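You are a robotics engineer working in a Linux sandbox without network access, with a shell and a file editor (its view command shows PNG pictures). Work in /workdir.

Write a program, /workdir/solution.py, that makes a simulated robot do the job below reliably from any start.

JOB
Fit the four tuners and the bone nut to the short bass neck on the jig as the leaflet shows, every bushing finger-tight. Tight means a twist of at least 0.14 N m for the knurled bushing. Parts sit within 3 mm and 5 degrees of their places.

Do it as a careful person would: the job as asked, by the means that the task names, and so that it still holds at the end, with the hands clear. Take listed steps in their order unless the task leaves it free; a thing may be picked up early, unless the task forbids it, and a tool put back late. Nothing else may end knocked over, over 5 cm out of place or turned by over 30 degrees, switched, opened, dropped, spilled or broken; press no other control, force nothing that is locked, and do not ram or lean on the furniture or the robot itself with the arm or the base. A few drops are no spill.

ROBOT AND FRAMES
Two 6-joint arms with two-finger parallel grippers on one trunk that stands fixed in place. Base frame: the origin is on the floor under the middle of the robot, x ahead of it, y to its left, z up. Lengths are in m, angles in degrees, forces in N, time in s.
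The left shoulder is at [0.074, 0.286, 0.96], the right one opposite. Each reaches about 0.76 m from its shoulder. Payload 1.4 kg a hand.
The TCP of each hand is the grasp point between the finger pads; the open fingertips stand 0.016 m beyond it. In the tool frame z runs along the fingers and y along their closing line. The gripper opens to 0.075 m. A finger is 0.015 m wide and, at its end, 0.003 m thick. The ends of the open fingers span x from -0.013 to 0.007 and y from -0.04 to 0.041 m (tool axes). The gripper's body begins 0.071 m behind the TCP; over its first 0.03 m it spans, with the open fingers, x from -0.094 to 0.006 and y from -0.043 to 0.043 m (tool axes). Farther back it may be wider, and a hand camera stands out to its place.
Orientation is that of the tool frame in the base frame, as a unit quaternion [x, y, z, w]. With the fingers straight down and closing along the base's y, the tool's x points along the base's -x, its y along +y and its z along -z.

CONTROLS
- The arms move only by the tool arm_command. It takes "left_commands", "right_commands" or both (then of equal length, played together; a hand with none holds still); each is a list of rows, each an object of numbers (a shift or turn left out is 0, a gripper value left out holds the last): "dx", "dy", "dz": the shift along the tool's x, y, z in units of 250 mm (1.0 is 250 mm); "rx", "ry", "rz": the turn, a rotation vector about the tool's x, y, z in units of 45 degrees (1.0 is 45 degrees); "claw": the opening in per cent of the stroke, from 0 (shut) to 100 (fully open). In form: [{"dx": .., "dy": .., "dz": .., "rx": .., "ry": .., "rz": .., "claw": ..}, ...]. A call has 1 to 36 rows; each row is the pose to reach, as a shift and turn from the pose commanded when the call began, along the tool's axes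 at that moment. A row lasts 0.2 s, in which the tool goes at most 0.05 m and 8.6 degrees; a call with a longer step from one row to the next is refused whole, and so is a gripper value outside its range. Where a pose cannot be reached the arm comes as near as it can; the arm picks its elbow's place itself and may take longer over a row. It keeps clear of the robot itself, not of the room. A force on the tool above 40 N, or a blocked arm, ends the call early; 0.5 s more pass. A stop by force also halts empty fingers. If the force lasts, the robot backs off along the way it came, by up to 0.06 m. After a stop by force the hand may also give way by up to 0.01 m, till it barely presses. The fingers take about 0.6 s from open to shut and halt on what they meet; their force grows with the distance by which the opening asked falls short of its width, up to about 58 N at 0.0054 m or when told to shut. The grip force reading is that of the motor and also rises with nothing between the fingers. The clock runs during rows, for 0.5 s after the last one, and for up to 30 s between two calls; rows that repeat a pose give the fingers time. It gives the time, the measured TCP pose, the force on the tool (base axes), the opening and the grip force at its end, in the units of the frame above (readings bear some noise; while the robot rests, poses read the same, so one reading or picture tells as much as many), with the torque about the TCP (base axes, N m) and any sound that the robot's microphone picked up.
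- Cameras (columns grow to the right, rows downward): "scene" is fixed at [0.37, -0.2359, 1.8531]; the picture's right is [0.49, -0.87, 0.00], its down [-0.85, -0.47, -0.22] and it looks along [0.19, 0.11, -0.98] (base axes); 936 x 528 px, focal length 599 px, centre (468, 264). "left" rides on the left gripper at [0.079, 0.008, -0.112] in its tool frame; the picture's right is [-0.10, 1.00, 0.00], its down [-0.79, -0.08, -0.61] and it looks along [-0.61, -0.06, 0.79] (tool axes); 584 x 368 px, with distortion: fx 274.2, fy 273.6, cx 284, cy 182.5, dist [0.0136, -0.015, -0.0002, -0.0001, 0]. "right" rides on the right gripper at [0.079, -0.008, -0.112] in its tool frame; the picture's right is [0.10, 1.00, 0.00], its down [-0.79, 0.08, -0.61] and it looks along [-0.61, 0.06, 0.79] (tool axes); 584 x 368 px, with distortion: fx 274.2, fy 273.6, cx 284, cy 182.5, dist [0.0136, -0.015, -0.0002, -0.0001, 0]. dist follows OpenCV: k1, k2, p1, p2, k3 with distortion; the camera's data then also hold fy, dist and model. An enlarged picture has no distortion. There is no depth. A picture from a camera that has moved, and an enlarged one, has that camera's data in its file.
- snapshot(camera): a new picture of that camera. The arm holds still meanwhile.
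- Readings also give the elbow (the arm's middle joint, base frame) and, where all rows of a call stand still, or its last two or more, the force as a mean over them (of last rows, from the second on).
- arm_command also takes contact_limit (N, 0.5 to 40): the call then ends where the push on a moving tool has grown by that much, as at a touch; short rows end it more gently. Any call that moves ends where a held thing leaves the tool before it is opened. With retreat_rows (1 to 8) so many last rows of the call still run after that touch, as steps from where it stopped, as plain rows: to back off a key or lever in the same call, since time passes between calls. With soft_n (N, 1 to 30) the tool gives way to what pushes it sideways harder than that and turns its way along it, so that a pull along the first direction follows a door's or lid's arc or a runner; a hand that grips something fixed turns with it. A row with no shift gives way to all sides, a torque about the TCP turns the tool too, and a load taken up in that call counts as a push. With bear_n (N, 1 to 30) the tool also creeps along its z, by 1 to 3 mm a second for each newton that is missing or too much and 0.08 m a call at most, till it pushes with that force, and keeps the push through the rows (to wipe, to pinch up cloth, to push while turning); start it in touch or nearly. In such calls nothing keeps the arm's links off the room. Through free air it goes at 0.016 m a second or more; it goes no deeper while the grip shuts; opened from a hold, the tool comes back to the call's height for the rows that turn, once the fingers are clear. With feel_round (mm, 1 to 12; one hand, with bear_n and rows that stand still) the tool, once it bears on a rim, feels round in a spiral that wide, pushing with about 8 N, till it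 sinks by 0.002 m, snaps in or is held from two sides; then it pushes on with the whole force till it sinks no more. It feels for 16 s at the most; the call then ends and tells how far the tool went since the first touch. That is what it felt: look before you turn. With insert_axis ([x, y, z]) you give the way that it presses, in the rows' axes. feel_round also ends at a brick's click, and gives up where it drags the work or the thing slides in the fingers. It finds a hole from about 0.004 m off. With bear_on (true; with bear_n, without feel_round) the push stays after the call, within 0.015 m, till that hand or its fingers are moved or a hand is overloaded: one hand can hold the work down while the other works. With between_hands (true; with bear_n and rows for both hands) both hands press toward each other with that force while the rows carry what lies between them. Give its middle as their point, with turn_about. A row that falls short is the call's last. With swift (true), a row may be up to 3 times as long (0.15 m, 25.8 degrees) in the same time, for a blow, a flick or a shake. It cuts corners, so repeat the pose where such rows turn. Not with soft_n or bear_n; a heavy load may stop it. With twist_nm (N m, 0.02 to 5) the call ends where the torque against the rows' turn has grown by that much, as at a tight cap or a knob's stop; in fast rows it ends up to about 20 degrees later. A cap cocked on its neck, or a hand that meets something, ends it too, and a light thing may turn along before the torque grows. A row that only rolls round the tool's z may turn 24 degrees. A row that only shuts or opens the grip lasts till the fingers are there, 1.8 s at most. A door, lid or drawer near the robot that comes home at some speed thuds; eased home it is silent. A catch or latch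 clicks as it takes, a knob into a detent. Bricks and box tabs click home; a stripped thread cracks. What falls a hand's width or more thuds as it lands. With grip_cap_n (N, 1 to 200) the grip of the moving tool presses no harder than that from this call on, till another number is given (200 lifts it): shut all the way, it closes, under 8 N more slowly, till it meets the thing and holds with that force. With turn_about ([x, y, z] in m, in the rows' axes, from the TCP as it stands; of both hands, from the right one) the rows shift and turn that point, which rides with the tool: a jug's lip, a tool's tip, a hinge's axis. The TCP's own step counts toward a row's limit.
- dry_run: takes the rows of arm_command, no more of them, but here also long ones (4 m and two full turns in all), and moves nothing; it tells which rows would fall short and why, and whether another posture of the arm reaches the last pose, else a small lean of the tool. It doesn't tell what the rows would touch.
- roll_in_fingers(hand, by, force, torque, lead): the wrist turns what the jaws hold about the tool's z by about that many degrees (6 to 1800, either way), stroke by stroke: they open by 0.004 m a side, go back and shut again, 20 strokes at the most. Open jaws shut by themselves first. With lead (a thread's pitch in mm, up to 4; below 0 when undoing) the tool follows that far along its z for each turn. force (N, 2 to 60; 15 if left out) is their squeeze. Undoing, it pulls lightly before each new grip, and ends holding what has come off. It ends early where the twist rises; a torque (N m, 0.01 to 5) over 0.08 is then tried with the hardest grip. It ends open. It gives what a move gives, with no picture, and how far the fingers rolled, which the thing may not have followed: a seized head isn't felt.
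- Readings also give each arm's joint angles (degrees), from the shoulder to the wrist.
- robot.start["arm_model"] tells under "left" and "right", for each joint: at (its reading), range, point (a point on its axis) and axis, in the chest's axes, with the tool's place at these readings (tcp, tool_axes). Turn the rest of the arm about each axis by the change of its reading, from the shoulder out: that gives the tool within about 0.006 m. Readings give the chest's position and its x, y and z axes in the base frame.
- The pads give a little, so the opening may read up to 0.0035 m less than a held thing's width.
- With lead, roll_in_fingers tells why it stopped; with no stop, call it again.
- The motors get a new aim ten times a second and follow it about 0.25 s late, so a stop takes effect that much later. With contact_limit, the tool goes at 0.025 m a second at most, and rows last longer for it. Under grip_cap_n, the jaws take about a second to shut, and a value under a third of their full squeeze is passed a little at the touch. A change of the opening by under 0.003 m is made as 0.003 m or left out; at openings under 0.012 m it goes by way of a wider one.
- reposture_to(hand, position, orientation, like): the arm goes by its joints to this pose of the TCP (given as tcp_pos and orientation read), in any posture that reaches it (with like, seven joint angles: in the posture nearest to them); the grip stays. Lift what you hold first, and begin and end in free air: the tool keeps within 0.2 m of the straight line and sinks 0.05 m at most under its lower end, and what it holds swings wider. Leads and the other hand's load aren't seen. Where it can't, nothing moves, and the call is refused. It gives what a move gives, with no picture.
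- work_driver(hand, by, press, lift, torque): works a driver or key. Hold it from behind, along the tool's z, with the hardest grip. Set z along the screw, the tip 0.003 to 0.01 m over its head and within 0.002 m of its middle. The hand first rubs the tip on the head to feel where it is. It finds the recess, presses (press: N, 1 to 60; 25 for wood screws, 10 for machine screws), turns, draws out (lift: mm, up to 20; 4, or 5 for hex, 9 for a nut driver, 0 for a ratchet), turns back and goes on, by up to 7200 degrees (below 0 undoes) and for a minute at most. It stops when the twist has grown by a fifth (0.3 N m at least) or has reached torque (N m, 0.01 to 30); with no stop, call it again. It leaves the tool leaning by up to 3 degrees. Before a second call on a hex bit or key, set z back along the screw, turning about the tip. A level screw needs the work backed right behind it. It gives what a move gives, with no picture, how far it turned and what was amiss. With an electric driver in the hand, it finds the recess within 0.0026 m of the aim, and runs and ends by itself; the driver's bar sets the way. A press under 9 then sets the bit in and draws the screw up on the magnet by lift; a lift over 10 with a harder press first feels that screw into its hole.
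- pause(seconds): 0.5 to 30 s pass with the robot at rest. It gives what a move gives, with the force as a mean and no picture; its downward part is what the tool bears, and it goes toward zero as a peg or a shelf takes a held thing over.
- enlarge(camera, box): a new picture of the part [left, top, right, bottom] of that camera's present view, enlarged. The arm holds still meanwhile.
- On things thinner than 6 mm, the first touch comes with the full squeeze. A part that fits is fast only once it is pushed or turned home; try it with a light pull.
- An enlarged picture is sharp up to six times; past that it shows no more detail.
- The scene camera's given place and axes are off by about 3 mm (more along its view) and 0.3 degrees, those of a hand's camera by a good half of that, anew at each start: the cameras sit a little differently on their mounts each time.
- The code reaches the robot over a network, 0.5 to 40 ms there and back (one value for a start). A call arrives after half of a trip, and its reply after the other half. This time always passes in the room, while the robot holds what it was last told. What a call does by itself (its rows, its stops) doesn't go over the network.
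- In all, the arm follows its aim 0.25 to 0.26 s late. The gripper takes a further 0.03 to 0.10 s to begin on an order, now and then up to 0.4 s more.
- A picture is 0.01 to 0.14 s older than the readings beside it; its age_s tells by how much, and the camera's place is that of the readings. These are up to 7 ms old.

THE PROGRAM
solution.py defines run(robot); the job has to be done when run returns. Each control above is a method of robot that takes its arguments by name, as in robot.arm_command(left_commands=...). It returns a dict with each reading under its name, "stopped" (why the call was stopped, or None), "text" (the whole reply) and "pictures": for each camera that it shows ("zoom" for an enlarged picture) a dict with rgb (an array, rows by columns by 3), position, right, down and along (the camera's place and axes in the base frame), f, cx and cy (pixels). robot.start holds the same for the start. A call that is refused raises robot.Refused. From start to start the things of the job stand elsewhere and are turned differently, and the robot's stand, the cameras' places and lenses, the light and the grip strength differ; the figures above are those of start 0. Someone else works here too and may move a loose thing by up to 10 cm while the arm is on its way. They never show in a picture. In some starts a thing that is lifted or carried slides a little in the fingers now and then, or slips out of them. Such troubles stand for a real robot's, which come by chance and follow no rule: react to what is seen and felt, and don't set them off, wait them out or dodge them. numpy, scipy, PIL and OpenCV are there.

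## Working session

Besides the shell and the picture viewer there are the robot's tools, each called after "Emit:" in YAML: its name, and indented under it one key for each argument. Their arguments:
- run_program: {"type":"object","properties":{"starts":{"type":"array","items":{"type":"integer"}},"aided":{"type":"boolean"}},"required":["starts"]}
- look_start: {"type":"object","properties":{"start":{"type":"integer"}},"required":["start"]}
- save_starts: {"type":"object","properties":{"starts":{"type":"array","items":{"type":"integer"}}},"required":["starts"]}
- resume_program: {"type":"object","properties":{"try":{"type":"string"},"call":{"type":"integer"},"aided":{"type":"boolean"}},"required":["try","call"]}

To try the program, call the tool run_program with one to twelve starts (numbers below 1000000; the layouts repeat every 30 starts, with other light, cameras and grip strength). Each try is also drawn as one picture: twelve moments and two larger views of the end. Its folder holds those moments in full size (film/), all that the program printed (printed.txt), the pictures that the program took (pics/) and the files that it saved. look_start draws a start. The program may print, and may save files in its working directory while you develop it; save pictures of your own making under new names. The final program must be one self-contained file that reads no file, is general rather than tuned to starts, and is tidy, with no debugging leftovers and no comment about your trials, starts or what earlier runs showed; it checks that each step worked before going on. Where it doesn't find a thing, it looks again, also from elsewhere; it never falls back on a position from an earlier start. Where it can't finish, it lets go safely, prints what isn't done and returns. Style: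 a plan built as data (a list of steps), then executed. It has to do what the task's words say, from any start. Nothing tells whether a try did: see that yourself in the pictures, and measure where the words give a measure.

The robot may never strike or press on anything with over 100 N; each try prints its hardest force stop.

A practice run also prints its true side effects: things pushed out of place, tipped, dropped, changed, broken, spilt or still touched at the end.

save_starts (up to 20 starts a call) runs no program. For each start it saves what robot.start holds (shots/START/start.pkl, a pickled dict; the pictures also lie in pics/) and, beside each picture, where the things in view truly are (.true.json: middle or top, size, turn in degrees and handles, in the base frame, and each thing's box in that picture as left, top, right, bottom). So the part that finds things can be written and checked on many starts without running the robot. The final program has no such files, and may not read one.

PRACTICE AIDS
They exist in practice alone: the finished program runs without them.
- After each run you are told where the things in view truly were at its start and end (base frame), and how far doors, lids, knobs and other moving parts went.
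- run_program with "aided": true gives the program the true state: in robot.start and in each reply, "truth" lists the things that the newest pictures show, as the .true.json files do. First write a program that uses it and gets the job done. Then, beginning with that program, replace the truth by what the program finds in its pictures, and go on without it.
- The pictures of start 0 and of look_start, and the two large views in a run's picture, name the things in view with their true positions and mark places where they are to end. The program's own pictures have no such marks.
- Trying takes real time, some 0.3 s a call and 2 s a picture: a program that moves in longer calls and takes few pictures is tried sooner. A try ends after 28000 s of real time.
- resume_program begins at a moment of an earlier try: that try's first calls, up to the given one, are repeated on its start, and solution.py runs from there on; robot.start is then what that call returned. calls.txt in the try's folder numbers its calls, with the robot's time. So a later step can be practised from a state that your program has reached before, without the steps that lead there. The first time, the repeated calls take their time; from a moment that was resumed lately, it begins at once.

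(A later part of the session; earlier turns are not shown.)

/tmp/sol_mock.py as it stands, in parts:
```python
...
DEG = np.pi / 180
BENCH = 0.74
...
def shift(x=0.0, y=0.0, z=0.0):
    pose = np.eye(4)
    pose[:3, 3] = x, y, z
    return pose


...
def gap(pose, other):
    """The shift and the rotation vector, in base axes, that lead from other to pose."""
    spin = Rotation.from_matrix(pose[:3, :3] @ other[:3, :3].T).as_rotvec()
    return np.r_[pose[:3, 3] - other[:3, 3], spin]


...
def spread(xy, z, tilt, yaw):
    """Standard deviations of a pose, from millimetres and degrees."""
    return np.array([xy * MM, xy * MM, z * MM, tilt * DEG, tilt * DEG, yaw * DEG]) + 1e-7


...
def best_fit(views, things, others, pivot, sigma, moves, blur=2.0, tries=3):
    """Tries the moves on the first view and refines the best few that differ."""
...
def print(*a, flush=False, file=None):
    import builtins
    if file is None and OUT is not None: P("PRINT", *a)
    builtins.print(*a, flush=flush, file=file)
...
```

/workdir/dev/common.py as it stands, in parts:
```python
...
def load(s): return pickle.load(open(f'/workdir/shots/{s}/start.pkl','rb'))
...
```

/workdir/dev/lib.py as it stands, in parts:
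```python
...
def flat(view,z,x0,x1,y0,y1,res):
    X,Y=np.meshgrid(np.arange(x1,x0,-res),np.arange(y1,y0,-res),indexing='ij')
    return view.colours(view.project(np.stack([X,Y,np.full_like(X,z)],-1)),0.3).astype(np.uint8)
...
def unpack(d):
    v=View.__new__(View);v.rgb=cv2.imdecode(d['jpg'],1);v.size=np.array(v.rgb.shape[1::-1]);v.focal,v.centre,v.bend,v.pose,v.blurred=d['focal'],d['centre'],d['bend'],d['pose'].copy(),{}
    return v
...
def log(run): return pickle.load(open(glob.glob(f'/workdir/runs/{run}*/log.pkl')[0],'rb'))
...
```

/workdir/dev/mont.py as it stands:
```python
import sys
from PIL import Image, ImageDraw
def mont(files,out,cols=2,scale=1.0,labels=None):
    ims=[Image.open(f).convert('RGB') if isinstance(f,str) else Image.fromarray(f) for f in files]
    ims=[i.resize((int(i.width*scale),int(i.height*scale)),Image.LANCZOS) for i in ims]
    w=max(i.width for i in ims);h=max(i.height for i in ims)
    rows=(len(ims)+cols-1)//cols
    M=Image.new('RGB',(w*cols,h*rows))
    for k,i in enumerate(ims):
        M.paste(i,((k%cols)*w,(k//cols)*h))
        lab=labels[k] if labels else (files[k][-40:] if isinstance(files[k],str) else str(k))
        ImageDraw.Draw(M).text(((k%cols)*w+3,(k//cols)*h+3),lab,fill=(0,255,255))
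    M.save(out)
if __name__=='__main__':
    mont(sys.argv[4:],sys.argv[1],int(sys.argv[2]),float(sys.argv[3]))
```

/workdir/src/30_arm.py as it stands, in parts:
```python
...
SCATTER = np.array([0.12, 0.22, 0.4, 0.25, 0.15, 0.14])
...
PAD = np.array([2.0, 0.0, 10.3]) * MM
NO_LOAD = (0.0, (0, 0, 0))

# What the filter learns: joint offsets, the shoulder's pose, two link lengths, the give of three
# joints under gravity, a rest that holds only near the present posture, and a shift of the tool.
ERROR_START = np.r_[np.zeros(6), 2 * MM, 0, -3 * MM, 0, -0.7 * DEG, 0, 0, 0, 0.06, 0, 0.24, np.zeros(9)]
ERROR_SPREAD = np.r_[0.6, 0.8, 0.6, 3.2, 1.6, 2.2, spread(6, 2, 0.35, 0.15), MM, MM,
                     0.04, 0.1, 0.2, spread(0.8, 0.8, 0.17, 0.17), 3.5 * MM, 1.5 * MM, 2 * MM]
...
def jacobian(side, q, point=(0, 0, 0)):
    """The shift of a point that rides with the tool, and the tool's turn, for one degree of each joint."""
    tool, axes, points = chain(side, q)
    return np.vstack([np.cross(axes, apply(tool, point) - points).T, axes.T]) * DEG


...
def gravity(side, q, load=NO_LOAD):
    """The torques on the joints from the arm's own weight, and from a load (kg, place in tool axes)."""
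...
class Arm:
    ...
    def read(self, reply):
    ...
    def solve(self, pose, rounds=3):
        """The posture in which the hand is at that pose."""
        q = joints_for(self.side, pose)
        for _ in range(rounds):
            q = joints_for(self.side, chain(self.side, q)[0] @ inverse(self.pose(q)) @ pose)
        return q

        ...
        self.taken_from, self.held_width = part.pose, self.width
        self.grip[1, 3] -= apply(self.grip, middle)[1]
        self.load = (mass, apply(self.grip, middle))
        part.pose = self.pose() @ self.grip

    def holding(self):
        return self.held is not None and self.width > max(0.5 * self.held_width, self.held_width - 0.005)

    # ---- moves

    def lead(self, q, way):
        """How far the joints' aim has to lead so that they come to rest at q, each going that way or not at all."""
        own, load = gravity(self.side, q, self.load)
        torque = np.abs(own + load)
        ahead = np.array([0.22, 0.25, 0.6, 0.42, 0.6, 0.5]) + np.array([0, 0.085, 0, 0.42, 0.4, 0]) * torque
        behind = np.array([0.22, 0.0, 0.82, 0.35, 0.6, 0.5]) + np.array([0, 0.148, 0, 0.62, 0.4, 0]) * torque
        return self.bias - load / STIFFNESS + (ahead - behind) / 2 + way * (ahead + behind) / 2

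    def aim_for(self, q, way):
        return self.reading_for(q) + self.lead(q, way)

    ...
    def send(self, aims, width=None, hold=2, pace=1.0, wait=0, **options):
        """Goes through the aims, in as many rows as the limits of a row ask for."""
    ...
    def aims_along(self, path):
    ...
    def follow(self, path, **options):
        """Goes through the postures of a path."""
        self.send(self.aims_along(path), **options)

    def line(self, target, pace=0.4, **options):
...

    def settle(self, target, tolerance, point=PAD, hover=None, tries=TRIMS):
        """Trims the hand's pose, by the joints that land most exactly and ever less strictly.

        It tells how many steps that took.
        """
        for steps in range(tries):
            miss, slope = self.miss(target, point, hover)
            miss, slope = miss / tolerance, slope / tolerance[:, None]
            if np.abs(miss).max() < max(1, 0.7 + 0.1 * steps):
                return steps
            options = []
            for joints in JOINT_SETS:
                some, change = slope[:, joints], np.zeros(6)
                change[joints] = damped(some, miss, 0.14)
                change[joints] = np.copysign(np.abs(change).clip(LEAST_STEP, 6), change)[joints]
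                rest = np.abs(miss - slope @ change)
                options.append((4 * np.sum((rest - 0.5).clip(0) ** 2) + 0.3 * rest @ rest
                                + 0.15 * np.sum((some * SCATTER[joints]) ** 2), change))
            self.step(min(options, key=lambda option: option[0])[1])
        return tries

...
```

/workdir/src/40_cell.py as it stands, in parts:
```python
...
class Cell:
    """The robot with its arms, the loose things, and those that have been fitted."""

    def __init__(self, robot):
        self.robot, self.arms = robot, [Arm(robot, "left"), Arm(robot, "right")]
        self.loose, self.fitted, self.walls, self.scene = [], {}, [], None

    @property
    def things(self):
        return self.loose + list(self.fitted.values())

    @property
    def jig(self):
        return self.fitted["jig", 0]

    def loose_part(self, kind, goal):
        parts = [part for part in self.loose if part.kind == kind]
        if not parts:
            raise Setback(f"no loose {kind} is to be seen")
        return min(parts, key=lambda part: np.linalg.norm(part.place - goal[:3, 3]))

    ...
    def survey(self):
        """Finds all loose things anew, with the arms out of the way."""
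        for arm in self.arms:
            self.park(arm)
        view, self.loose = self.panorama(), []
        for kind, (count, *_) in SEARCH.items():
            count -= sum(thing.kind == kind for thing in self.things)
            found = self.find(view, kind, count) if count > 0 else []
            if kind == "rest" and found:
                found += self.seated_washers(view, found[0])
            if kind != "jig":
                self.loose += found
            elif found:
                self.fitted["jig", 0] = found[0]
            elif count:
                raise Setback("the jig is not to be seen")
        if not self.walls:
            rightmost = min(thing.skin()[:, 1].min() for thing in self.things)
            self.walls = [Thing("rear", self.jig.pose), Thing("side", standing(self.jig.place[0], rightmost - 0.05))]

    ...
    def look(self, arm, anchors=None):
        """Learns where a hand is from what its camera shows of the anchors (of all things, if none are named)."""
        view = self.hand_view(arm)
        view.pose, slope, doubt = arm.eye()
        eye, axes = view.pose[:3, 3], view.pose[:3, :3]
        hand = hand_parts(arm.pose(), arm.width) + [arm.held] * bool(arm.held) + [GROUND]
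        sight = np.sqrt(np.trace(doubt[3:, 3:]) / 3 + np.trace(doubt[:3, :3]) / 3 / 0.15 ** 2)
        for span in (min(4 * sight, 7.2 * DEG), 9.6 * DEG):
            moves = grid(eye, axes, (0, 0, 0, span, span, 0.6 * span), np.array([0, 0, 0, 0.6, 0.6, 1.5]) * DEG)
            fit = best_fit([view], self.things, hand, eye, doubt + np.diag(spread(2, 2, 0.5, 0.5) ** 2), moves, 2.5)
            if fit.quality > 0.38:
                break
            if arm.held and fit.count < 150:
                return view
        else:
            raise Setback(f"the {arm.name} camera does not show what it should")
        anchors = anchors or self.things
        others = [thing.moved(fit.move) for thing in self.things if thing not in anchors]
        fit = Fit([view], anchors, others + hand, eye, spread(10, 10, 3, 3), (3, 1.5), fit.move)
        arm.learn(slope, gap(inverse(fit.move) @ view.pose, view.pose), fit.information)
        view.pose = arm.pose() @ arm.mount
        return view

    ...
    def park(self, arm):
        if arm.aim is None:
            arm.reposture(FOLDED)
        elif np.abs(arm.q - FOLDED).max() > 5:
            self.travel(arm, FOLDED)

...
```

View /tmp/a.png

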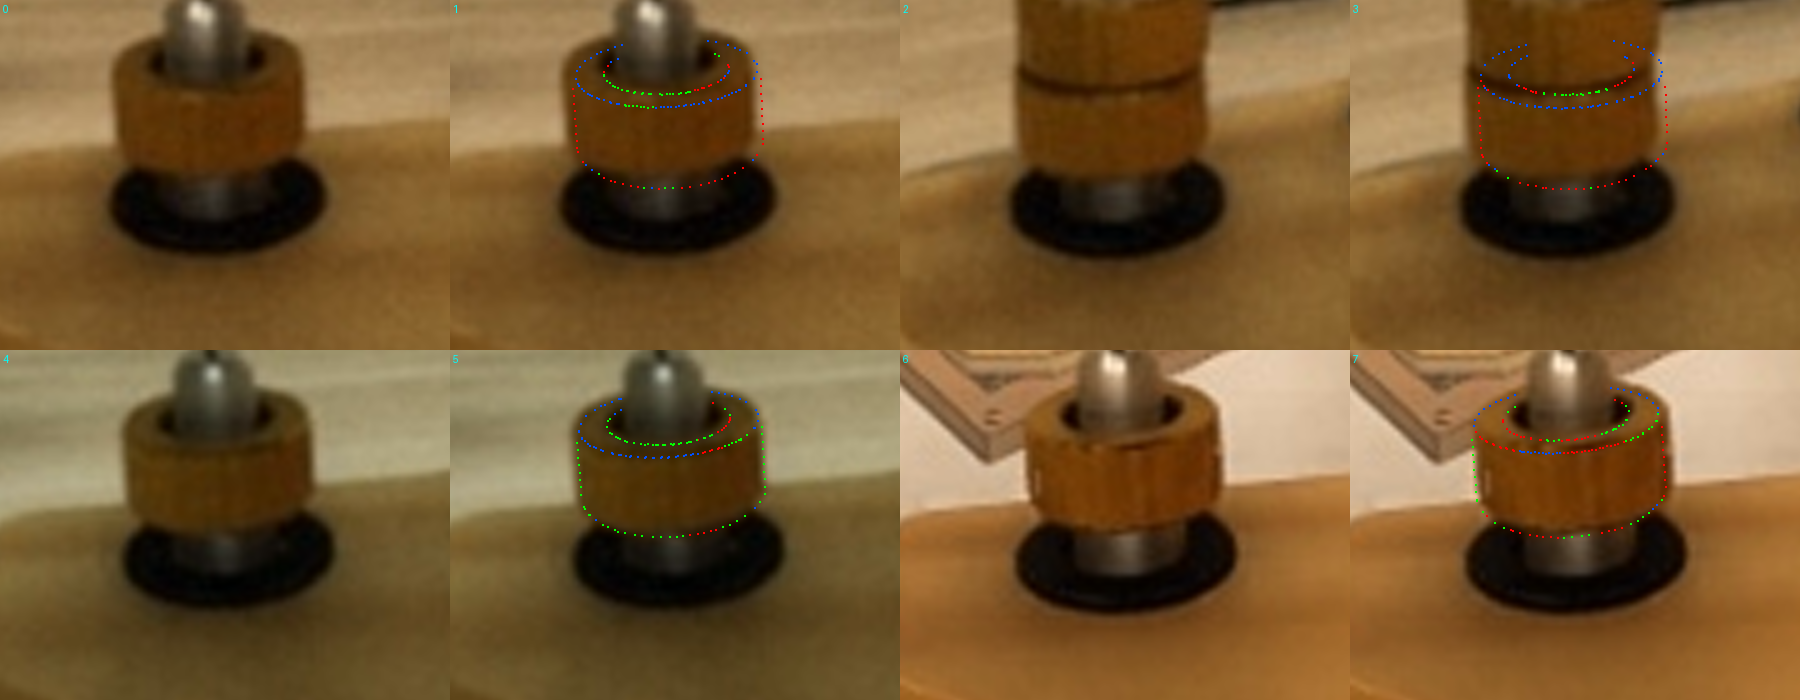

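```bash
cd /workdir; python - <<'EOF'
def edit(p):
    global s,path
    path=p;s=open(p).read()
def rep(a,b):
    global s
    assert s.count(a)==1,(s.count(a),a)
    s=s.replace(a,b);open(path,'w').write(s)
edit('src/30_arm.py')
rep('''        own, load = gravity(self.side, q, self.load)
        torque = np.abs(own + load)
''','''        own, load = gravity(self.side, q, self.load)
        torque, way = np.abs(own + load), np.where(way == 0, EASED * self.laden, way)
''')
rep('''NO_LOAD = (0.0, (0, 0, 0))
''','''NO_LOAD = (0.0, (0, 0, 0))

# An arm that rests further than this behind its aim counts as blocked.  Under a heavy load, the
# joints that are to stay are therefore left to their friction.
MOST_LEAD, EASED = np.array([0.06, 9 * DEG]), np.array([0, 0.7, 0.7, 0.7, 0, 0])
''')
rep('''    # ---- moves
''','''    @property
    def laden(self):
        return self.load[0] > 0.2

    # ---- moves
''')
rep('''        self.send(self.aims_along(path), **options)
''','''        aims = self.aims_along(path)
        self.send(aims + (aims[-1:] + [self.aim_for(path[-1], 0)]) * self.laden, **options)
''')
rep('''                rest = np.abs(miss - slope @ change)
                options.append((4 * np.sum((rest - 0.5).clip(0) ** 2) + 0.3 * rest @ rest
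                                + 0.15 * np.sum((some * SCATTER[joints]) ** 2), change))
''','''                rest = np.abs(miss - slope @ change)
                options.append((4 * np.sum((rest - 0.5).clip(0) ** 2) + 0.3 * rest @ rest + 2000 * self.overreach(change)
                                + 0.15 * np.sum((some * SCATTER[joints]) ** 2), change))
''')
rep('''    def settle(self''','''    def overreach(self, change):
        """How much a step would leave the laden arm too far behind its aim."""
        if not self.laden:
            return 0.0
        lag = jacobian(self.side, self.q) @ self.lead(self.q, np.sign(change))
        return max((np.linalg.norm(lag.reshape(2, 3), axis=1) / MOST_LEAD).max() - 1, 0) ** 2

    def settle(self''')
edit('src/40_cell.py')
rep('''            fit = best_fit([view], self.things, hand, eye, doubt + np.diag(spread(2, 2, 0.5, 0.5) ** 2), moves, 2.5)
            if fit.quality > 0.38:
                break
            if arm.held and fit.count < 150:
                return view
''','''            fit = best_fit([view], self.things, hand, eye, doubt, moves, 2.5)
            miss = gap(fit.move @ shift(*eye), shift(*eye))
            if fit.quality > 0.38 and miss @ np.linalg.solve(doubt, miss) < 45:
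                break
            if fit.count < 150:
                return view
''')
rep('''        for span in (min(4''','''        doubt = doubt + np.diag(spread(2, 2, 0.5, 0.5) ** 2)
        for span in (min(4''')
rep('''        for arm in self.arms:
            self.park(arm)
        view, self.loose''','''        for arm in self.arms:
            self.park(arm)
            arm.doubt = arm.doubt + np.diag(0.2 * ERROR_SPREAD) ** 2
        view, self.loose''')
EOF
cd dev; cat > t67.py <<'EOF'
from lib import *
for r in ('026_start5','026_start6','026_start8','026_start4','026_start11','026_start7','024_start0'):
    P=[e for e in log(r) if e['tag']=='panorama'];print(r,[e['n'] for e in P])
ims=[]
for r in ('026_start5','026_start6','026_start8','026_start4','026_start11'):
    v=unpack([e for e in log(r) if e['tag']=='panorama'][-1]['view'])
    ims.append(flat(v,BENCH+.01,.36,.80,-.35,.55,.001))
mont(ims,'/tmp/a.png',2)
EOF
python t67.py
```

```text
026_start5 [12, 219, 245, 308, 384, 413, 436, 445]
026_start6 [12, 240, 319, 328, 337, 346]
026_start8 [12, 275, 343, 352, 361, 370]
026_start4 [12, 52, 236, 346, 355, 364, 373]
026_start11 [12, 150, 288, 322, 358, 367]
026_start7 [12, 230, 310, 425, 440, 455, 470]
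024_start0 [12, 245, 279, 314, 348]
```

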